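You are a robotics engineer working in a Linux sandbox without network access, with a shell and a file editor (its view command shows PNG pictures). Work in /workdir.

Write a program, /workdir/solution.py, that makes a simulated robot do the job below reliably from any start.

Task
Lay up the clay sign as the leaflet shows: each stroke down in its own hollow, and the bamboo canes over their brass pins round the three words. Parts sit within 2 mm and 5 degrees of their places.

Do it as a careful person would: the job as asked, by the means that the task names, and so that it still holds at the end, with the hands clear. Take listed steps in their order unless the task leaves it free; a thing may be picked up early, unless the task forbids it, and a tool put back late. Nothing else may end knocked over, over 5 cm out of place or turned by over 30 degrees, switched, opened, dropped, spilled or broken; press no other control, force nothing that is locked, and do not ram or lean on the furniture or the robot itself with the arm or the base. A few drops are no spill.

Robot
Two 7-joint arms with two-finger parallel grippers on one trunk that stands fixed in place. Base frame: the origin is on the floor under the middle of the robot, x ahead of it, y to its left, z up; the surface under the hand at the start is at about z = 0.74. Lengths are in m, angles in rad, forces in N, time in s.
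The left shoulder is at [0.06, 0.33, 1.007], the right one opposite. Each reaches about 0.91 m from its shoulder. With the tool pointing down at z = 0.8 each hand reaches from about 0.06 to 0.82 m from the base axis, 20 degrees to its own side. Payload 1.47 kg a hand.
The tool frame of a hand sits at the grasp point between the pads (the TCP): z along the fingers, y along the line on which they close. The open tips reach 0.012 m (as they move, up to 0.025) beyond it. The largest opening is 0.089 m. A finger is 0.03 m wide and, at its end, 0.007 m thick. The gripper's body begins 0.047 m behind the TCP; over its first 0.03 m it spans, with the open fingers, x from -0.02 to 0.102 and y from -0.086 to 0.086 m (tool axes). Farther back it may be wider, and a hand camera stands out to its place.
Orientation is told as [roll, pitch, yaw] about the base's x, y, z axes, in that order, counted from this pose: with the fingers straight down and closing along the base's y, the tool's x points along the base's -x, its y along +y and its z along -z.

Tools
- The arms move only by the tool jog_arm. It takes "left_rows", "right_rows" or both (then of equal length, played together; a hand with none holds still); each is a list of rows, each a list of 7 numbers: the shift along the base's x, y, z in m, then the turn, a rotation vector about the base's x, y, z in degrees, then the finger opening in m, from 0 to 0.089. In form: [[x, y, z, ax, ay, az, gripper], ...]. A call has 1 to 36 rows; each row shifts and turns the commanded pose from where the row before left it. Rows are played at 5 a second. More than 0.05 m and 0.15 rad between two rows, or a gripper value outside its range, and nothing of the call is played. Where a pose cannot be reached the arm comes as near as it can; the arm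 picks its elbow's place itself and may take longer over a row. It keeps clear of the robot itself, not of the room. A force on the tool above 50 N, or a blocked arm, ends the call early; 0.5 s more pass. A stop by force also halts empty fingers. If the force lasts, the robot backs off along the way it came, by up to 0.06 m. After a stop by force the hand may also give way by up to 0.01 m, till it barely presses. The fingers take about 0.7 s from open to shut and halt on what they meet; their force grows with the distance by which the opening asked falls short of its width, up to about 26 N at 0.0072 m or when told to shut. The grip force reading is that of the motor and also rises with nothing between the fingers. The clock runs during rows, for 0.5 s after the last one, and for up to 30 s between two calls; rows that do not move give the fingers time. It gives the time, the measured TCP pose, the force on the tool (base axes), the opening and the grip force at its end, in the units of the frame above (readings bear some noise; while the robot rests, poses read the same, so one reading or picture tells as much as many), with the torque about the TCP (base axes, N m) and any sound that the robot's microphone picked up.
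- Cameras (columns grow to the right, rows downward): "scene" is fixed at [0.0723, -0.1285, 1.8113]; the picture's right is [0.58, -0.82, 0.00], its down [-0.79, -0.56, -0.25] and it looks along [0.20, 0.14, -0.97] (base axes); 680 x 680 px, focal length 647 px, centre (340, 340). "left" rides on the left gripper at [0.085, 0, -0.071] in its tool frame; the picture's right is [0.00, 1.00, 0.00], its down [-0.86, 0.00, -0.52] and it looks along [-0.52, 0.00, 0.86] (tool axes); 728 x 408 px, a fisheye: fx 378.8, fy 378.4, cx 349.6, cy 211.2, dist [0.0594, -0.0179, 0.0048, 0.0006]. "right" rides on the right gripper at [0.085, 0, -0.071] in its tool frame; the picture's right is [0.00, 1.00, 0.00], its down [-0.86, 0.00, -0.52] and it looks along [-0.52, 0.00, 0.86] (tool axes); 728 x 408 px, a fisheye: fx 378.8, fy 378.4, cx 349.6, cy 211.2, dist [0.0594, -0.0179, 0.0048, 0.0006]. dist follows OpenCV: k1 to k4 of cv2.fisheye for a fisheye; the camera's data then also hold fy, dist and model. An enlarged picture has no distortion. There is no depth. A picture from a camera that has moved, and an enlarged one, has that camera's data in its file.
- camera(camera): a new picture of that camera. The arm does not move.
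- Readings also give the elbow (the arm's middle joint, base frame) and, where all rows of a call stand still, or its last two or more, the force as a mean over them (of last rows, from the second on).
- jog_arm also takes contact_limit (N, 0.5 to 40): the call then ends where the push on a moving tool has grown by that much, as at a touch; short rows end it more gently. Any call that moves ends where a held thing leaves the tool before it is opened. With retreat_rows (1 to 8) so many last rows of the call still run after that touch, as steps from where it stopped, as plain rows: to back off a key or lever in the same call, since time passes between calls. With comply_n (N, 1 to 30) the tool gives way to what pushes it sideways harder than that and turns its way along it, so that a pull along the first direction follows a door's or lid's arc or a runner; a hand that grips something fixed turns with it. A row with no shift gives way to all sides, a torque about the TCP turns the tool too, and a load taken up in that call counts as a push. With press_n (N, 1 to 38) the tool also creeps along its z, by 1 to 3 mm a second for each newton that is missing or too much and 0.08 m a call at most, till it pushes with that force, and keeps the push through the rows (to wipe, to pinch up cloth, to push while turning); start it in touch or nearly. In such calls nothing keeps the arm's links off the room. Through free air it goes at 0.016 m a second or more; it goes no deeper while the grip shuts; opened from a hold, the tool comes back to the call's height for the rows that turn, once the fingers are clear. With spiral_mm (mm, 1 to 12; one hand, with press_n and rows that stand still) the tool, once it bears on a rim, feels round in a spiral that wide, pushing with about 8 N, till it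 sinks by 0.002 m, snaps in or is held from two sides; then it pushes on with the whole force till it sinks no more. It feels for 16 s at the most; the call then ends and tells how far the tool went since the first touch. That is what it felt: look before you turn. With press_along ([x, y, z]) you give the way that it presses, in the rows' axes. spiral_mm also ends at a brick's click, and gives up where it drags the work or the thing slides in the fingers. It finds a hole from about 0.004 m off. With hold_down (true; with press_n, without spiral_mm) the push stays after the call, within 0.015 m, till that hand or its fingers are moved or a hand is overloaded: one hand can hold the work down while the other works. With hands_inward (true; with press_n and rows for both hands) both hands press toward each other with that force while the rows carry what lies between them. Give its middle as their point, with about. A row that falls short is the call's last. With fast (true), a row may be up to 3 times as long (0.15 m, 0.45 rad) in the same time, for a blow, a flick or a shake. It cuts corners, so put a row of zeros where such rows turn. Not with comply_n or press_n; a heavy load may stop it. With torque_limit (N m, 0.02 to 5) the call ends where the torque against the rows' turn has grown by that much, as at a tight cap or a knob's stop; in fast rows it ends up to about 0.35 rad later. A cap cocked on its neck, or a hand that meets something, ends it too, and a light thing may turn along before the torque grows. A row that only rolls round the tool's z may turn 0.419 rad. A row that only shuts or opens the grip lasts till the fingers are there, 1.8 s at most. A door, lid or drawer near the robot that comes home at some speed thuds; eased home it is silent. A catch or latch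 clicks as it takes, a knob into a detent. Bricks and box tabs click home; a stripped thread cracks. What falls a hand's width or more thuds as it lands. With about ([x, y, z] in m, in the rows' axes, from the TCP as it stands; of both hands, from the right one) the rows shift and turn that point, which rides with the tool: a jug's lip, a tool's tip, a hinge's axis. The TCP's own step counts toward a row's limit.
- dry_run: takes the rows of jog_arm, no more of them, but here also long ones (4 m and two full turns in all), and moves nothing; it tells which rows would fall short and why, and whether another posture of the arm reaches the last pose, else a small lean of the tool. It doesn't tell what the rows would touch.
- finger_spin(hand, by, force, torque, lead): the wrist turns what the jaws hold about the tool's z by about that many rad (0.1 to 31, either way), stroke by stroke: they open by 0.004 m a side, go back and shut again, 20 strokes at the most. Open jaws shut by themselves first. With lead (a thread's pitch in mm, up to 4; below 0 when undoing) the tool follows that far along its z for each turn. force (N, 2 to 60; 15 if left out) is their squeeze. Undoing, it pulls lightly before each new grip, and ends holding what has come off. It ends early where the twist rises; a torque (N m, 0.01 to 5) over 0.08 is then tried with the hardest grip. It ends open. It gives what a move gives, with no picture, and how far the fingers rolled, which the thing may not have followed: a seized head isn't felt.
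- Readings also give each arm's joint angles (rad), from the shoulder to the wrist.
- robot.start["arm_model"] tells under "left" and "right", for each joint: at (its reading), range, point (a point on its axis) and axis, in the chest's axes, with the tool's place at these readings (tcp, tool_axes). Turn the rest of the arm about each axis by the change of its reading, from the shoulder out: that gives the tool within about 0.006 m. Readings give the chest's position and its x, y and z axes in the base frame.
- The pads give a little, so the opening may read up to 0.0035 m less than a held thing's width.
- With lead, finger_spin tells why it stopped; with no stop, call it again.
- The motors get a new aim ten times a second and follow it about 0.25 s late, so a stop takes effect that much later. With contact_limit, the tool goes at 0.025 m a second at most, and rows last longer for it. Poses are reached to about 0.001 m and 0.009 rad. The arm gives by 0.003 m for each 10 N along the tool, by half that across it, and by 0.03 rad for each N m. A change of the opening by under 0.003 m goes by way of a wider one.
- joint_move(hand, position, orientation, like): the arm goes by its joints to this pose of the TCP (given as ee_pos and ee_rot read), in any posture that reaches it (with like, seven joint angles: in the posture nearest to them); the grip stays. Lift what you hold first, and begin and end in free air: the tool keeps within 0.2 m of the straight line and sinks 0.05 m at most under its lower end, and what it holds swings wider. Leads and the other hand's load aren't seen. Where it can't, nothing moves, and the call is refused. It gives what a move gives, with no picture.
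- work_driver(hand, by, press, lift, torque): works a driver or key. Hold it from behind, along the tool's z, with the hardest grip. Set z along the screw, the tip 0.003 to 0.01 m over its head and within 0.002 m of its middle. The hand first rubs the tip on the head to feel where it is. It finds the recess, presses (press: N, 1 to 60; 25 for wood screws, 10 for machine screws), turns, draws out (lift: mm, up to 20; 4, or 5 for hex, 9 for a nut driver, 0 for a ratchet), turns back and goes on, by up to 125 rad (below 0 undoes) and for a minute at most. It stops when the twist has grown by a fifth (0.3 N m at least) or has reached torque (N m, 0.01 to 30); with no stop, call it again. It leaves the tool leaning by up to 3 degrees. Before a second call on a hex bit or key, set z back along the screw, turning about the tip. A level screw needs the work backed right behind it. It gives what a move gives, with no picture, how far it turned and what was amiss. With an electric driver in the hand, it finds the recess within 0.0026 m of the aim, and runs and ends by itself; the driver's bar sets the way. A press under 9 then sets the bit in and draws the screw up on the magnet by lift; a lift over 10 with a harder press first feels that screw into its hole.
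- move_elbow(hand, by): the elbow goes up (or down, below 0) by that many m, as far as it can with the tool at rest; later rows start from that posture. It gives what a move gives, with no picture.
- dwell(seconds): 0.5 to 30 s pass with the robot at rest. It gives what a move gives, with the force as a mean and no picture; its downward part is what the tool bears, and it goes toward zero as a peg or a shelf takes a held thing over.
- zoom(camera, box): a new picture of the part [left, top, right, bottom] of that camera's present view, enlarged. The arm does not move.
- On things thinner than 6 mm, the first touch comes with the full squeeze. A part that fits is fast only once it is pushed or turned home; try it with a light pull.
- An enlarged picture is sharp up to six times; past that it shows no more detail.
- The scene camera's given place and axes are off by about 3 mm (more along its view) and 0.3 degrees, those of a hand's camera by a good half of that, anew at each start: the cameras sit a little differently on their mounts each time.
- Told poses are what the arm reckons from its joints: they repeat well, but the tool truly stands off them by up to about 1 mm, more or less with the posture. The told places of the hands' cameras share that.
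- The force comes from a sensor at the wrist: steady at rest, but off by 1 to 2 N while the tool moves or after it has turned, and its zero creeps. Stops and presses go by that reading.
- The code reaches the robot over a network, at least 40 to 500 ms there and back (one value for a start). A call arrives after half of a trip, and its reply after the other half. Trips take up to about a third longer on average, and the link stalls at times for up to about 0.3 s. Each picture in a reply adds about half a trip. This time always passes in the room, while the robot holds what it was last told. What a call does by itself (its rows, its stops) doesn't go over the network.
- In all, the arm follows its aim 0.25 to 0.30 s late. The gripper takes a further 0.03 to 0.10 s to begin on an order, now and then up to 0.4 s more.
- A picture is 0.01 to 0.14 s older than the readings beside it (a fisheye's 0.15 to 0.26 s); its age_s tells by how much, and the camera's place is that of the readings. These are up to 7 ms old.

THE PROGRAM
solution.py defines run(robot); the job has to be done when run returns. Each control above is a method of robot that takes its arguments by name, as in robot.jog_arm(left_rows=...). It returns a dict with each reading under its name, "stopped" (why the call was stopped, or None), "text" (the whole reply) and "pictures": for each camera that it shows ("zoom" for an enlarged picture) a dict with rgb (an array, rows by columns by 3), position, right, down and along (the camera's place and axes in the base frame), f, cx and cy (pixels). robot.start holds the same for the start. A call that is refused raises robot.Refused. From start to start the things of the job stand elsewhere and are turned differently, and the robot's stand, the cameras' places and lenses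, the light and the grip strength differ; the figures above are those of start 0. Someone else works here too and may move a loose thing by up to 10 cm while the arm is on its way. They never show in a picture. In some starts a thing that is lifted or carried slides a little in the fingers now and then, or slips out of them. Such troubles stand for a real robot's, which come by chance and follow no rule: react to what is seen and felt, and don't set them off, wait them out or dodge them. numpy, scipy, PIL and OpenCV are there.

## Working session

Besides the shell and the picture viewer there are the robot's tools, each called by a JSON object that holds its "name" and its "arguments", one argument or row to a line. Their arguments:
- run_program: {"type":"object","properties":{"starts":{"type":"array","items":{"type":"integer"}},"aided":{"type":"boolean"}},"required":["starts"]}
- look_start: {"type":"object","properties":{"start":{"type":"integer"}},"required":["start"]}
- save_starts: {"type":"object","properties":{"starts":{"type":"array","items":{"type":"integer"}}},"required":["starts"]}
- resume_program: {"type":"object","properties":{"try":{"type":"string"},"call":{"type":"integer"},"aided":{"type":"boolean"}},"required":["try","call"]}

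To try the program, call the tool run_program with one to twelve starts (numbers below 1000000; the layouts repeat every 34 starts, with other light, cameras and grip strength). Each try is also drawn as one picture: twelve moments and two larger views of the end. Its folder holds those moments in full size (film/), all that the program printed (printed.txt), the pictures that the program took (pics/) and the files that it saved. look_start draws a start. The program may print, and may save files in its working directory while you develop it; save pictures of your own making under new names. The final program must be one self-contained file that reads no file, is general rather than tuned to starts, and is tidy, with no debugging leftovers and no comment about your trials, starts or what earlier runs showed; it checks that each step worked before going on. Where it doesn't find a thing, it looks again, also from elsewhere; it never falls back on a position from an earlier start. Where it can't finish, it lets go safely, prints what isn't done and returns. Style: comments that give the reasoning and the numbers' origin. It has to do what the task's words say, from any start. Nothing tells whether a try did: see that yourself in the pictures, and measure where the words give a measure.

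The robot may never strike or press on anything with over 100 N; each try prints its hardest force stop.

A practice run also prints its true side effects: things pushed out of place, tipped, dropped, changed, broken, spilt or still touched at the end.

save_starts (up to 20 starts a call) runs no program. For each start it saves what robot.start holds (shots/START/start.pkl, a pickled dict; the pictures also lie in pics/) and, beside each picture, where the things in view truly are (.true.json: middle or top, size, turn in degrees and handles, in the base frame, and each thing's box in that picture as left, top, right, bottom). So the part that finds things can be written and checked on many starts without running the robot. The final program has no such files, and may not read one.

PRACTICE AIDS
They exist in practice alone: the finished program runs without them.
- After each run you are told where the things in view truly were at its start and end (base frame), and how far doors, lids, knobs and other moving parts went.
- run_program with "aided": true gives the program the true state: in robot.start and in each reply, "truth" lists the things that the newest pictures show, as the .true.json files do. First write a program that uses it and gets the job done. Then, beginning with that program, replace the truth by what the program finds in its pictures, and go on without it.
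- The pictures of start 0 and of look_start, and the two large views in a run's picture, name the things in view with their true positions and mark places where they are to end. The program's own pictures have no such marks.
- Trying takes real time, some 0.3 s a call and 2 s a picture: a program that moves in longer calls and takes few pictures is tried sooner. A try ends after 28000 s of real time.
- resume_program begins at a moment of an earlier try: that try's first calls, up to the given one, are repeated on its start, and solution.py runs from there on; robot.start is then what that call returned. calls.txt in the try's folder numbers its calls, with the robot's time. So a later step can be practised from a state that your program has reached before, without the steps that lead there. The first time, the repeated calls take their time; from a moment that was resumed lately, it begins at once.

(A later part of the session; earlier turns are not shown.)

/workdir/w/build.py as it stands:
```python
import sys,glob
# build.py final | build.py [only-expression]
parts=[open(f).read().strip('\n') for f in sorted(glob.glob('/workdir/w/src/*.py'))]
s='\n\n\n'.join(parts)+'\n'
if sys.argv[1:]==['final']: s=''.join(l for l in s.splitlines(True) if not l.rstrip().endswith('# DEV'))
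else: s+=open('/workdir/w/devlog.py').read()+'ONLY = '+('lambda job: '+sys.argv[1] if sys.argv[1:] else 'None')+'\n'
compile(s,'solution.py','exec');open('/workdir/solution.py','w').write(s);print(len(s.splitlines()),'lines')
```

```bash
cd /workdir/w && wc -l src/*.py devlog.py core.py vk.py build.py && cat src/a_geom.py src/b_model.py
```

```text
  137 src/a_geom.py
  172 src/b_model.py
  253 src/c_view.py
  128 src/d_find.py
  178 src/e_arm.py
  176 src/f_bench.py
  211 src/g_plan.py
  378 src/h_job.py
   41 devlog.py
   24 core.py
   25 vk.py
    7 build.py
 1730 total
from collections import namedtuple
from functools import partial
from itertools import product

import cv2
import numpy as np
from scipy.ndimage import gaussian_filter1d
from scipy.spatial import ConvexHull, KDTree
from scipy.spatial.transform import Rotation

MM = 0.001
DEG = np.pi / 180
X, Y, Z = np.eye(3)


# ---------------------------------------------------------------------------
# Poses (4 x 4 matrices) and convex solids
# ---------------------------------------------------------------------------

def pose(position=(0, 0, 0), axes=np.eye(3)):
    result = np.eye(4)
    result[:3, :3], result[:3, 3] = axes, position
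    return result


def turn(vector, about=(0, 0, 0)):
    """The motion that turns by a rotation vector about a point."""
    axes = Rotation.from_rotvec(vector).as_matrix()
    return pose(about - axes @ about, axes)


def inverse(frame):
    return pose(-frame[:3, :3].T @ frame[:3, 3], frame[:3, :3].T)


def carry(frame, points):
    """Points given in a frame, told in that frame's parent."""
    return np.asarray(points) @ frame[:3, :3].T + frame[:3, 3]


def turn_between(first, second):
    """The rotation vector, in the parent's axes, from one frame to another."""
    return Rotation.from_matrix(second[:3, :3] @ first[:3, :3].T).as_rotvec()


def aligning(first, second):
    """The rotation vector of the least turn that takes one direction to another."""
    axis = np.cross(first, second)
    return angle(first, second) * (unit(axis) if axis.any() else X)


def length(vectors):
    return np.linalg.norm(vectors, axis=-1)


def unit(vectors):
    return vectors / np.maximum(length(vectors), 1e-12)[..., None]


def angle(first, second):
    return np.arccos(np.clip(unit(first) @ unit(second), -1, 1))


def wrap(radians):
    return (radians + np.pi) % (2 * np.pi) - np.pi


def at_height(points, z):
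    return np.c_[points, np.full(len(points), z)]


def corners(low, high):
    return np.array([(x, y, z) for x in (low[0], high[0]) for y in (low[1], high[1])
                     for z in (low[2], high[2])], float)


def edge_normals(polygon):
    """Outward normals of an anticlockwise polygon; edge i starts at corner i."""
    return unit(np.roll(polygon, -1, 0) - polygon)[:, ::-1] * (1, -1)


def inset(polygon, by):
    after = edge_normals(polygon)
    before = np.roll(after, 1, 0)
    return polygon - by * (before + after) / (1 + (before * after).sum(1))[:, None]


def along_outline(polygon, spacing, margin=0.0):
    """Points on a polygon's edges, `margin` clear of its corners, and their normals."""
    points, normals = [], []
    for start, end, normal in zip(polygon, np.roll(polygon, -1, 0), edge_normals(polygon)):
        span = length(end - start)
        steps = np.linspace(margin, span - margin, int(span / spacing) + 2)
        points += [start + step * unit(end - start) for step in steps]
        normals += [normal] * len(steps)
    return np.array(points), np.array(normals)


class Convex:
    """A convex solid that can tell its outline and what it hides from an eye."""

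    def __init__(self, points):
        hull = ConvexHull(points)
        self.points = points[hull.vertices]
        self.faces = hull.equations
        self.planes = np.unique(self.faces.round(7), axis=0)
        face, corner = np.nonzero(hull.neighbors > np.arange(len(hull.neighbors))[:, None])
        self.sides = np.c_[face, hull.neighbors[face, corner]]
        self.edges = points[np.c_[hull.simplices[face, corner - 1],
                                  hull.simplices[face, corner - 2]]]

    def outline(self, eye, spacing):
        """Points on the outline, and the outward normals of the sight planes through them."""
        facing = self.faces[:, :3] @ eye + self.faces[:, 3] > 0
        edges = self.edges[facing[self.sides[:, 0]] != facing[self.sides[:, 1]]]
        start, step = edges[:, 0], edges[:, 1] - edges[:, 0]
        normals = np.cross(unit(start - eye), step)
        spans = length(normals)
        normals *= np.sign(((start - self.points.mean(0)) * normals).sum(1))[:, None]
        ends = np.cumsum(spans)
        marks = np.arange(spacing / 2, ends[-1], spacing)
        index = np.searchsorted(ends, marks)
        share = 1 - (ends[index] - marks) / spans[index]
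        return start[index] + share[:, None] * step[index], unit(normals[index])

    def clearance(self, points):
        """How far the nearest point is outside at the least; below zero, how deep inside."""
        return (points @ self.planes[:, :3].T + self.planes[:, 3]).max(1).min(initial=1.0)

    def entry(self, eye, points):
        """Where each sight line enters the solid: 0 at the eye, 1 at its point, inf never."""
        slope = (points - eye) @ self.planes[:, :3].T
        slope[slope == 0] = 1e-15
        crossing = -(self.planes[:, :3] @ eye + self.planes[:, 3]) / slope
        enter = np.where(slope < 0, crossing, 0).max(1)
        return np.where(enter < np.where(slope > 0, crossing, np.inf).min(1), enter, np.inf)


# ---------------------------------------------------------------------------
# The kit. Its sizes were measured in enlarged hand-camera pictures, scaled by
# the arm's own travel. The sign's frame has its origin in the middle, on the
# floor of the hollows, with x along the words and y up the characters.
# ---------------------------------------------------------------------------

SIGN_HALF = np.array([203, 77]) * MM
SIGN_BASE = 8 * MM     # thickness of the dark plate under the tiles
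TILE_HALF = 56 * MM
TILE_PITCH = 126 * MM
TILE_TOP = 5 * MM      # also the depth of the hollows
PIN_TOP = 11.5 * MM
PIN_RADIUS = 1.5 * MM  # in holes of radius 2.1 mm
PART_HEIGHT = 14 * MM
STROKE_PLAY = 0.7 * MM  # between a stroke and its hollow, on each side
STROKE_CORNER, STROKE_EDGE = 2.1 * MM, 1.5 * MM  # radii of upright and of level edges
CANE_RADIUS = 6 * MM   # a cane is 12 mm wide, flat below and half round above
COLOURS = ("green", "blue", "red", "bamboo")

# Corners of each hollow in mm from its tile's middle: anticlockwise, down one
# flank and back up the other. The order within a word leaves the fingers room.
HOLLOWS = {
    "angled green": [(-38.65, 13.65), (-39.16, -37.25), (24.68, -36.72), (24.67, -25.44),
                     (-26.86, -24.95), (-27.35, 13.67)],
    "long green": [(-6.13, 41.65), (-6.13, -21.71), (6.18, -21.75), (6.16, 41.65)],
    "short green": [(28.89, 13.55), (28.87, -37.69), (41.17, -37.69), (41.2, 13.48)],
    "angled blue": [(-41.41, 9.92), (-24.67, 9.6), (-28.96, -3.99), (-43.61, -22.28),
                    (-39.29, -26.66), (-19.02, -10.04), (-7.15, 22.57), (-41.8, 20.17)],
    "hooked blue": [(-4.51, 43.64), (-5.05, -28.87), (-14.5, -28.47), (-16.64, -35.3),
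                    (7.24, -45.54), (6.71, 43.64)],
    "curved blue": [(9.79, 0.49), (19.97, -17.94), (39.55, -32.75), (47.68, -19.88),
                    (28.31, -10.03), (15.68, 4.56)],
    "short blue": [(16.97, 9.01), (40.35, 25.11), (30.76, 35.79), (12.26, 14.22)],
    "long red": [(-7.49, 43.77), (-8.04, 8.3), (-18.44, -14.46), (-41.31, -36.03),
                 (-37.53, -40.77), (-9.52, -21.65), (4.07, 5.47), (5.64, 43.4)],
    "curved red": [(5.76, -7.46), (16.02, -27.12), (37.47, -42.79), (45.52, -29.83),
                   (23.94, -18.9), (11.65, -3.64)],
    "short red": [(20.33, 2.25), (46.84, 27.76), (35.96, 37.0), (14.99, 6.83)],
    "drop red": [(-37.86, 17.9), (-33.82, -0.64), (-19.68, 5.53), (-30.6, 21.11)],
}


def rectangle(half, middle=(0, 0)):
    return np.array([(-1, -1), (1, -1), (1, 1), (-1, 1)]) * half + middle


def hollow_outline(name):
    tile = COLOURS.index(name.split()[-1]) - 1
    return np.array(HOLLOWS[name]) * MM + (tile * TILE_PITCH, 0)


def sign_rims():
    """Points on the upper edges of the tiles, normals that point off the white, and tangents."""
    tiles = [rectangle(TILE_HALF, (tile * TILE_PITCH, 0)) for tile in (-1, 0, 1)]
    found = [along_outline(outline, 4 * MM, margin=2 * MM)
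             for outline in tiles + [hollow_outline(name)[::-1] for name in HOLLOWS]]
    points, normals = (np.vstack(part) for part in zip(*found))
    return at_height(points, TILE_TOP), at_height(normals, 0), np.cross(Z, at_height(normals, 0))


class Shape:
    """A solid made of convex pieces."""

    rings = None

    def __init__(self, name, colour, pieces):
        self.name, self.colour = name, colour
        self.pieces = [Convex(piece) for piece in pieces]
        self.points = np.vstack([piece.points for piece in self.pieces])
        self.radius = length(self.points).max()
        self.spacing = np.clip(length(np.ptp(self.points, axis=0)) / 60, 0.4 * MM, 1.2 * MM)

    def outline(self, eye):
        found = []
        for piece in self.pieces:
            points, normals = piece.outline(eye, self.spacing)
            for other in self.pieces:
                if other is not piece:
                    free = np.isinf(other.entry(eye, points + 0.1 * MM * normals))
                    points, normals = points[free], normals[free]
            found.append((points, normals))
        return [np.vstack(part) for part in zip(*found)]

    def apart(self, first, second):
        """The distance and the angle between two poses, look-alike turns apart."""
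        return (length(first[:3, 3] - second[:3, 3]),
                min(length(turn_between(first @ twin, second)) for twin in self.twins))


class Stroke(Shape):
    """A clay stroke. Its frame is at its centre of mass and, in place, parallel to the sign's.

    skin: points on its surface; rests: its directions that can point down when
    it lies; normals: those of the faces that a finger could lie against;
    chord: from end to end; twins: turns that leave it looking the same;
    homes: its place on the sign; entry: height of its foot when it starts to go in.
    """

    flank = PART_HEIGHT - 2 * STROKE_EDGE  # height of the flat of its sides
    entry = TILE_TOP
    bare = TILE_TOP + 0.5 * MM  # left free under the fingertips, so that it can go right in

    def __init__(self, name):
        outline = inset(hollow_outline(name), STROKE_PLAY)
        moments = cv2.moments(np.float32(outline / MM))
        middle = np.array([moments["m10"], moments["m01"]]) / moments["m00"] * MM
        core = at_height(inset(outline - middle, STROKE_CORNER), 0)
        round_about = np.array([(np.cos(a), np.sin(a)) for a in np.arange(16) * np.pi / 8])
        bead = np.vstack([
            at_height(round_about * (STROKE_CORNER - STROKE_EDGE * (1 - np.cos(a))),
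                      side * (PART_HEIGHT / 2 - STROKE_EDGE * (1 - np.sin(a))))
            for a in np.linspace(0, np.pi / 2, 5) for side in (-1, 1)])
        limbs = [core[[i, i + 1, -i - 2, -i - 1]] for i in range(len(core) // 2 - 1)]
        super().__init__(name + " stroke", name.split()[-1],
                         [(limb[:, None] + bead).reshape(-1, 3) for limb in limbs])
        rim, _ = along_outline(outline - middle, 1.2 * MM, margin=1.2 * MM)
        self.skin = np.vstack([at_height(rim, z * MM) for z in np.linspace(-7, 7, 8)])
        spine = (core + core[::-1])[:len(core) // 2] / 2
        self.chord = unit(spine[-1] - spine[0])
        hull = outline[ConvexHull(outline).vertices]
        broad = length(np.roll(hull, -1, 0) - hull) > 0.5 * self.radius
        self.rests = [-Z, Z, *at_height(edge_normals(hull)[broad], 0)]
        self.normals = [Z]
        for normal in at_height(np.vstack([edge_normals(outline), edge_normals(hull)]), 0):
            if abs(np.array(self.normals) @ normal).max() < np.cos(1.5 * DEG):
                self.normals.append(normal)
        self.twins = [pose()]
        if len(limbs) == 1:  # mirror symmetric, and alike above and below
            self.twins.append(turn(np.pi * self.chord))
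            if abs(length(core[0] - core[3]) - length(core[1] - core[2])) < 0.5 * MM:
                self.twins += [turn(np.pi * Z) @ twin for twin in self.twins]
        self.homes = [pose((*middle, PART_HEIGHT / 2))]


class Cane(Shape):
    """A bamboo cane along x, with the same attributes as a stroke, and rings."""

    flank = 7.2 * MM
    entry = PIN_TOP
    bare = 3.5 * MM  # the pads must reach the flat of its sides; it slides down the last 1.5 mm

    def __init__(self, name, half, rings, homes):
        arc = np.array([(np.cos(a), np.sin(a)) for a in np.linspace(0, np.pi, 25)])
        axis = np.array([0, PART_HEIGHT / 2 - CANE_RADIUS])
        foot = np.array([(-6, -6.2), (-5.2, -7), (5.2, -7), (6, -6.2)]) * MM  # chamfered
        section = np.vstack([CANE_RADIUS * arc + axis, foot])

        def at_stations(points, stations):
            return np.vstack([np.c_[np.full(len(points), x), points] for x in stations])

        super().__init__(name, "bamboo", [at_stations(section, (-half, half))])
        skin = np.vstack([section[:25:4], foot, np.array([(-6, -1.5), (-6, -4), (6, -1.5), (6, -4),
                                                          (-2, -7), (2, -7)]) * MM])
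        self.skin = at_stations(skin, np.linspace(-half, half, int(half / (1.5 * MM))))
        self.rings, self.ring_normals = at_stations(section[2:24:2], rings), at_stations(
            arc[2:24:2], 0 * rings)
        self.chord, self.normals, self.rests = X, [Y, Z], [-Z, Y, -Y]
        self.twins = [pose(), turn(np.pi * Z)]
        self.homes = [pose((x, y, PART_HEIGHT / 2)) @ turn(yaw * Z) for x, y, yaw in homes]


RIMS = sign_rims()
STROKES = [Stroke(name) for name in HOLLOWS]
SHORT_CANE = Cane("short cane", 56 * MM, np.array([-18, 18]) * MM,
                  [(x * TILE_PITCH, 0, np.pi / 2) for x in (-1.5, -0.5, 0.5, 1.5)])
LONG_CANE = Cane("long cane", 196 * MM, np.arange(-2.5, 3) * 66 * MM,
                 [(0, y * TILE_PITCH, 0) for y in (0.5, -0.5)])
SHAPES = STROKES + [SHORT_CANE, LONG_CANE]  # in the leaflet's order
PINS = np.array([(x * TILE_PITCH, y * 36 * MM) for x in (-1.5, -0.5, 0.5, 1.5) for y in (-1, 1)]
                + [(x * TILE_PITCH, y * TILE_PITCH) for x in (-1, 1) for y in (-0.5, 0.5)])
```

```bash
cd /workdir/w && cat src/c_view.py src/d_find.py
```

```text
# ---------------------------------------------------------------------------
# Pictures
# ---------------------------------------------------------------------------

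def colour_score(rgb, colour):
    """Above zero where a pixel, balanced so that the wood is grey, has the colour.

    Ratios of the channels are used because they hold in shadow too. Each limit
    lies halfway between the backgrounds and the palest sheen of the colour.
    """
    red, green, blue = np.moveaxis(np.log(rgb + 4), -1, 0)
    warm, cool = red - green, blue - green
    if colour == "red":
        return warm - 0.28
    if colour == "green":
        return np.minimum(-warm - 0.22, 0.42 - cool)
    if colour == "blue":
        return cool - 0.45
    if colour == "bamboo":
        return np.minimum(-cool - 1.3 * warm - 0.17, warm + 0.25)
    if colour == "white":
        return np.minimum(cool - 0.17, green - np.log(70))
    return np.log(70) - green  # the black fingers


# Channel weights that are near zero on the backgrounds and, being linear, have
# their steepest slope exactly on a blurred edge.
CONTRAST = {"red": (1, -1, 0), "green": (-1, 1, 0), "blue": (0, -1, 1),
            "bamboo": (-0.5, 1.5, -1), "black": (0, -1, 0)}


class View:
    """A picture with its camera; `mount` is the camera's true offset in its own axes."""

    def __init__(self, picture, mount=(0, 0, 0), wood=(1, 1, 1)):
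        told = np.array([picture[axis] for axis in ("right", "down", "along")]).T
        self.pose = pose(picture["position"], Rotation.from_matrix(told).as_matrix()) @ pose(mount)
        self.rgb = picture["rgb"] / np.float32(wood)
        self.size = np.array(self.rgb.shape[1::-1])
        self.focal = np.array([picture["f"], picture.get("fy", picture["f"])])
        self.bend = picture.get("dist") if picture.get("model") == "fisheye" else None
        self.centre = np.array([picture["cx"], picture["cy"]]) - 0.5  # to array indices
        self.screens = []  # (pose, solid) of the fingers in front of this camera

    @property
    def eye(self):
        return self.pose[:3, 3]

    def project(self, points):
        local = carry(inverse(self.pose), points)
        if self.bend is None:
            scale = 1 / np.maximum(local[..., 2], 1e-6)
        else:
            radius = np.maximum(length(local[..., :2]), 1e-9)
            slant = np.arctan2(radius, local[..., 2])
            scale = slant * np.polyval([*self.bend[::-1], 1], slant ** 2) / radius
        return local[..., :2] * scale[..., None] * self.focal + self.centre

    def holds(self, pixels):
        return ((pixels >= 1) & (pixels <= self.size - 2)).all(-1)

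    def shows(self, points):
        """Whether the points are in the picture and not behind a finger."""
        seen = self.holds(self.project(points))
        for frame, solid in self.screens:
            back = inverse(frame)
            seen &= solid.entry(carry(back, self.eye), carry(back, points)) > 1
        return seen

    def sample(self, pixels):
        return cv2.remap(self.rgb, pixels.astype(np.float32), None, cv2.INTER_LINEAR)

    def profiles(self, points, normals, reach):
        """Colours along the normals to `reach` either way, but 5 pixels at least.

        Returns the offsets in metres, the colours, and which lie in the picture.
        """
        pixels = self.project(points)
        slope = (self.project(points + 0.1 * MM * normals) - pixels) / (0.1 * MM)
        offsets = np.maximum(reach, 5 / length(slope))[:, None] * np.linspace(-1, 1, 41)
        grid = pixels[:, None] + offsets[..., None] * slope[:, None]
        return offsets, self.sample(grid), self.holds(grid)


def peak_offset(offsets, values, near, span):
    """The offset of each row's highest value within `span` samples of `near`."""
    rows, columns = np.arange(len(values)), np.arange(values.shape[1])
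    best = np.where(abs(columns - near[:, None]) <= span, values, -np.inf).argmax(1)
    best = np.clip(best, 1, values.shape[1] - 2)
    before, top, after = (values[rows, best + shift] for shift in (-1, 0, 1))
    between = 0.5 * (after - before) / np.maximum(2 * top - before - after, 1e-6)
    return offsets[rows, best] + np.clip(between, -1, 1) * (offsets[:, 1] - offsets[:, 0])


def falling(values):
    return -gaussian_filter1d(values, 1.2, axis=1, order=1, mode="nearest")


def colour_gaps(view, points, normals, colour, reach):
    """How far out along each normal the colour ends; NaN where it doesn't within reach."""
    if not len(points):
        return np.zeros(0)
    offsets, rgb, valid = view.profiles(points, normals, reach)
    inside = gaussian_filter1d(colour_score(rgb, colour), 1, axis=1) > 0
    leaves = inside[:, :-1] & ~inside[:, 1:] & valid[:, :-1] & np.roll(valid, -2, 1)[:, :-1]
    nearest = np.where(leaves, abs(offsets[:, :-1]), np.inf).argmin(1)
    gaps = peak_offset(offsets, falling(rgb @ CONTRAST[colour]), nearest, 3)
    return np.where(leaves.any(1), gaps, np.nan)


def outline_gaps(shape, frame, view, reach):
    """A shape's outline points and normals, and how far out the picture has each.

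    A flank seen at under 25 degrees may mirror the ground instead of showing
    its colour, so there the colour may end at its foot or at its top.
    """
    eye = carry(inverse(frame), view.eye)
    points, normals = shape.outline(eye)
    up = np.sign(eye[2]) * Z
    facing = (unit(eye - points) * unit(normals * (1, 1, 0))).sum(1)
    grazed = (normals @ up < -0.005) & (facing < np.sin(25 * DEG))
    tops = carry(frame, points + shape.flank * grazed[:, None] * up)
    points, normals = carry(frame, points), normals @ frame[:3, :3].T
    seen = view.shows(points)
    points, tops, normals = points[seen], tops[seen], normals[seen]
    gaps, top_gaps = (colour_gaps(view, at, normals, shape.colour, reach) for at in (points, tops))
    higher = np.isnan(gaps) | (abs(top_gaps) < abs(gaps))
    return np.where(higher[:, None], tops, points), normals, np.where(higher, top_gaps, gaps)


def ring_gaps(shape, frame, view, reach):
    """The same for the edges of a cane's dark rings, which fix it lengthwise.

    A ring is 2 mm wide and stands 0.5 mm proud, so it hides its far foot.
    """
    eye = carry(inverse(frame), view.eye)
    middles, outward = np.tile(shape.rings, (2, 1)), np.tile(shape.ring_normals, (2, 1))
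    inward = np.repeat([X, -X], len(shape.rings), axis=0)
    sight = unit(middles - eye)
    points = middles - MM * inward + 0.5 * MM * outward * (sight[:, :1] * inward[:, :1] < 0)
    normals = unit(np.cross(np.cross(inward, outward), sight)) @ frame[:3, :3].T
    points = carry(frame, points)
    seen = view.shows(points) & ((sight * outward).sum(1) < -0.35)
    return points[seen], normals[seen], colour_gaps(view, points[seen], normals[seen],
                                                    shape.colour, reach)


def part_gaps(shape, frame, view, reach):
    found = outline_gaps(shape, frame, view, reach)
    if shape.rings is None:
        return found
    return [np.concatenate(both) for both in zip(found, ring_gaps(shape, frame, view, reach))]


def sighted(edges, frame, view):
    """Those points of some edges (points, outward normals, tangents) that a view shows."""
    points = carry(frame, edges[0])
    seen = view.shows(points)
    outward, along = (vectors[seen] @ frame[:3, :3].T for vectors in edges[1:])
    normals = unit(np.cross(along, points[seen] - view.eye))
    return points[seen], normals * np.sign((normals * outward).sum(1))[:, None]


def finger_gaps(edges, frame, view, reach):
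    """The same for edges of the black fingers."""
    points, normals = sighted(edges, frame, view)
    return points, normals, colour_gaps(view, points, normals, "black", reach)


def rim_gaps(frame, view, reach):
    """The same for the rims of the sign's white tiles and of their hollows."""
    points, normals = sighted(RIMS, frame, view)
    if not len(points):
        return points, normals, np.zeros(0)
    offsets, rgb, valid = view.profiles(points, normals, reach)
    grey = rgb.mean(2)
    drop = falling(grey)
    # Where a rim's wall shows there are two steps down; the rim is the first.
    strong = (drop > 0.5 * drop.max(1, keepdims=True)) & (drop >= np.roll(drop, -1, 1))
    first = strong.argmax(1)
    rows = np.arange(len(first))
    white, beyond = rgb[rows, np.maximum(first - 6, 0)], rgb[rows, np.minimum(first + 6, 40)]
    good = (first > 1) & (first < 39) & (beyond.mean(1) < 0.88 * white.mean(1))
    free = valid.all(1)
    for colour in COLOURS:  # a part in front of the rim says nothing about it
        free &= (colour_score(white, colour) < 0) & (colour_score(beyond, colour) < 0)
    gaps = np.where(good, peak_offset(offsets, drop, first, 1), np.nan)
    return points[free], normals[free], gaps[free]


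class Fit:
    """A pose brought to agree with the edges in some views.

    gaps_of(frame, view, reach) measures the edges. The search narrows from
    `reach` to half a millimetre. `spread` (m, rad) is how far the pose may be
    from `prior`, and `slack` how far the earlier cameras may be off the last.
    """

    def __init__(self, gaps_of, frame, views, reach, spread=(0.02, 0.3), slack=0.0, prior=None):
        prior = frame if prior is None else prior
        shifts = np.zeros((len(views), 3))
        weights = np.r_[np.broadcast_to(spread[0], 3), np.broadcast_to(spread[1], 3),
                        [slack + 1e-6] * (shifts.size - 3), [1e-6] * 3, 0.1 * MM] ** -2.0
        reaches = [reach]
        while reaches[-1] > 0.5 * MM:
            reaches.append(max(0.65 * reaches[-1], 0.5 * MM))
        for reach in [reach] + reaches + reaches[-1:]:
            rows, gaps, grain = [], [], []
            for index, view in enumerate(views):
                shifted = pose(shifts[index]) @ frame
                points, normals, gap = gaps_of(shifted, view, reach)
                row = np.zeros((len(gap), len(weights)))
                row[:, :6] = np.c_[normals, np.cross(points - shifted[:3, 3], normals)]
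                row[:, 6 + 3 * index:9 + 3 * index] = normals
                row[:, -1] = 1  # all edges may seem a little too far out or in
                rows.append(row)
                gaps.append(gap)
                # An edge is good to a third of a pixel, and the models to 0.03 mm.
                grain.append(0.03 * MM + 0.3 * length(points - view.eye) / view.focal[0])
            rows, gaps, grain = np.vstack(rows), np.concatenate(gaps), np.concatenate(grain)
            off = np.r_[frame[:3, 3] - prior[:3, 3], turn_between(prior, frame), shifts.ravel(), 0]
            step = self.solve(rows, gaps, grain, (reach - 0.5 * MM) / 3, weights, off)
            frame = pose(step[:3]) @ turn(step[3:6], frame[:3, 3]) @ frame
            shifts += step[6:-1].reshape(-1, 3)
        misses = np.nan_to_num(abs(gaps - rows @ step) / grain, nan=np.inf)
        self.pose = frame
        self.swell = step[-1]  # DEV
        self.count = len(gaps)
        self.agreement = np.mean(misses < 3) if self.count >= 12 else 0.0
        self.misfit = np.mean(np.minimum(misses, 6) ** 2) if self.count >= 12 else 36.0

    @staticmethod
    def solve(rows, gaps, grain, tolerance, weights, off):
        """One robust least-squares step. Some eight neighbouring points err alike."""
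        found = np.isfinite(gaps)
        rows, gaps, grain = rows[found], gaps[found], grain[found]
        step = np.zeros(len(weights))
        for widen in (6, 3, 1.5, 1):
            miss = (gaps - rows @ step) / (widen * (2 * grain + tolerance))
            trust = 1 / (8 * (grain + tolerance / 4) ** 2 * (1 + miss ** 2) ** 2)
            step = np.linalg.solve(rows.T * trust @ rows + np.diag(weights),
                                   rows.T @ (trust * gaps) - weights * off)
        return step


def fit_part(shape, frame, views, reach, **options):
    return Fit(partial(part_gaps, shape), frame, views, reach, **options)


def fit_sign(frame, views, reach, **options):
    return Fit(rim_gaps, frame, views, reach, **options)


# ---------------------------------------------------------------------------
# Finding things without knowing where they are
# ---------------------------------------------------------------------------

class Chart:
    """A view redrawn as a map of the level plane through `middle`: x across, y down."""

    def __init__(self, view, middle, half, step):
        self.eye, self.step = view.eye, step
        self.corner = middle - np.r_[np.broadcast_to(half, 2), 0]
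        columns, rows = np.rint(2 * (middle - self.corner)[:2] / step).astype(int) + 1
        points = self.corner + step * np.dstack(np.meshgrid(range(columns), range(rows), [0]))
        pixels, sparse = view.project(points), points[::4, ::4]
        self.rgb = view.sample(pixels)
        seen = np.float32(view.shows(sparse.reshape(-1, 3)).reshape(sparse.shape[:2]))
        self.seen = view.holds(pixels) & (cv2.resize(seen, (columns, rows)) > 0.99)

    def place(self, cell):
        return self.corner + self.step * np.r_[cell, 0]

    def shadow(self, shape, frame):
        """The convex polygons, in cells, that a shape covers as seen from the eye."""
        polygons = []
        for piece in shape.pieces:
            sight = carry(frame, piece.points) - self.eye
            hits = self.eye + sight * (self.corner[2] - self.eye[2]) / sight[:, 2:]
            polygons.append(cv2.convexHull(np.float32((hits - self.corner)[:, :2] / self.step)))
        return polygons

    def coloured(self, colour):
        """Where the colour is; gaps as narrow as a cane's rings and holes are closed."""
        mask = np.uint8(colour_score(cv2.GaussianBlur(self.rgb, (3, 3), 0), colour) > 0)
        return self.seen & (cv2.morphologyEx(mask, cv2.MORPH_CLOSE, self.disc(2.5 * MM)) > 0)

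    def disc(self, radius):
        width = 2 * round(radius / self.step) + 1
        return cv2.getStructuringElement(cv2.MORPH_ELLIPSE, (width, width))


def fill(polygons, size, corner=0):
    mask = np.zeros(size, np.uint8)
    for polygon in polygons:
        cv2.fillConvexPoly(mask, np.int32(16 * (polygon - corner)), 1, shift=4)
    return mask


def stencil(polygons):
    """The smallest mask that holds the polygons, and its corner."""
    cells = np.vstack(polygons)[:, 0]
    corner = np.floor(cells.min(0)) - 1
    return fill(polygons, (cells.max(0) - corner + 3).astype(int)[::-1], corner), corner


def edge_headings(mask):
    """The headings of a mask's straight edges, longest first."""
    contours, _ = cv2.findContours(np.uint8(mask), cv2.RETR_EXTERNAL, cv2.CHAIN_APPROX_NONE)
    polygons = [cv2.approxPolyDP(contour, 2, True)[:, 0] for contour in contours]
    edges = np.vstack([np.roll(polygon, 1, 0) - polygon for polygon in polygons])
    headings = []
    for x, y in edges[np.argsort(-length(edges))]:
        if all(abs(np.sin(np.arctan2(y, x) - other)) > 0.07 for other in headings):
            headings.append(np.arctan2(y, x))
    return headings


def guesses(chart, patch, colour):
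    """(shape, pose) of the ways in which a part could cover a coloured patch, best first.

    Only those turns are tried that lay the part's longest edge along an edge of the patch.
    """
    votes = np.float32(patch) - (chart.seen & ~chart.coloured(colour))
    middle = pose(chart.place(np.argwhere(patch).mean(0)[::-1]))
    headings = edge_headings(patch)[:4]
    found = []
    for shape in (shape for shape in SHAPES if shape.colour == colour):
        for rest in (turn(aligning(rest, -Z)) for rest in shape.rests):
            plan = [cv2.convexHull(np.float32(carry(rest, piece.points)[:, :2] / (0.5 * MM)))
                    for piece in shape.pieces]
            yaws = np.array(headings) - edge_headings(stencil(plan)[0])[0]
            for yaw in np.r_[yaws, yaws + np.pi]:
                frame = middle @ turn(yaw * Z) @ rest
                mask, corner = stencil(chart.shadow(shape, frame))
                if np.less(mask.shape, votes.shape).all():
                    scores = cv2.matchTemplate(votes, np.float32(mask), cv2.TM_CCORR)
                    _, score, _, cell = cv2.minMaxLoc(scores)
                    shift = chart.place(cell) - chart.place(corner)
                    found.append((score, shape, pose(shift) @ frame))
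    found.sort(key=lambda guess: -guess[0])
    distinct = []
    for score, shape, frame in found:
        if score > 0.75 * found[0][0] and not any(
                shape is other and shape.apart(frame, place)[1] < 12 * DEG
                for other, place in distinct):
            distinct.append((shape, frame))
    return distinct


def wood_colour(chart):
    """The colour of the bench, which is the warmer half of what a hand's camera has in view."""
    rgb = chart.rgb[chart.seen & (chart.rgb[..., 1] > 60) & (chart.rgb.max(2) < 250)]
    order = np.argsort(rgb[:, 0] / (rgb[:, 2] + 1))
    wood = np.median(rgb[order[len(order) // 2:]], axis=0)
    return wood / wood[1]


def search_sign(view, middle):
    """The sign's pose if it is in the view, by its three bright squares in a dark frame."""
    chart = Chart(view, middle, 0.6, 4 * MM)
    bright = np.log(chart.rgb[..., 2] + 10)
    bright = np.float32(chart.seen * (bright - np.median(bright[chart.seen])))
    outlines = [rectangle(SIGN_HALF)] + [rectangle(TILE_HALF, (x * TILE_PITCH, 0))
                                         for x in (-1, 0, 1)]
    found = []
    for yaw in np.arange(0, 180, 3) * DEG:
        polygons = [carry(turn(yaw * Z), at_height(outline, 0))[:, None, :2] / chart.step
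                    for outline in outlines]
        plate, corner = stencil(polygons)
        tiles = fill(polygons[1:], plate.shape, corner)
        pattern = np.float32(tiles / tiles.sum() - (plate - tiles) / (plate - tiles).sum())
        _, score, _, cell = cv2.minMaxLoc(cv2.matchTemplate(bright, pattern, cv2.TM_CCORR))
        found.append((score, pose(chart.place(cell - corner) - TILE_TOP * Z) @ turn(yaw * Z)))
    guess = max(found, key=lambda candidate: candidate[0])[1]
    fits = [fit_sign(guess @ turn(yaw * Z), [view], 6 * MM, spread=(0.02, (0.005, 0.005, 0.1)))
            for yaw in (0, np.pi)]
    best = min(fits, key=lambda fit: fit.misfit)
    search_sign.fits = fits  # DEV
    return best.pose if best.agreement > 0.75 and best.count > 0.4 * len(RIMS[0]) else None
```

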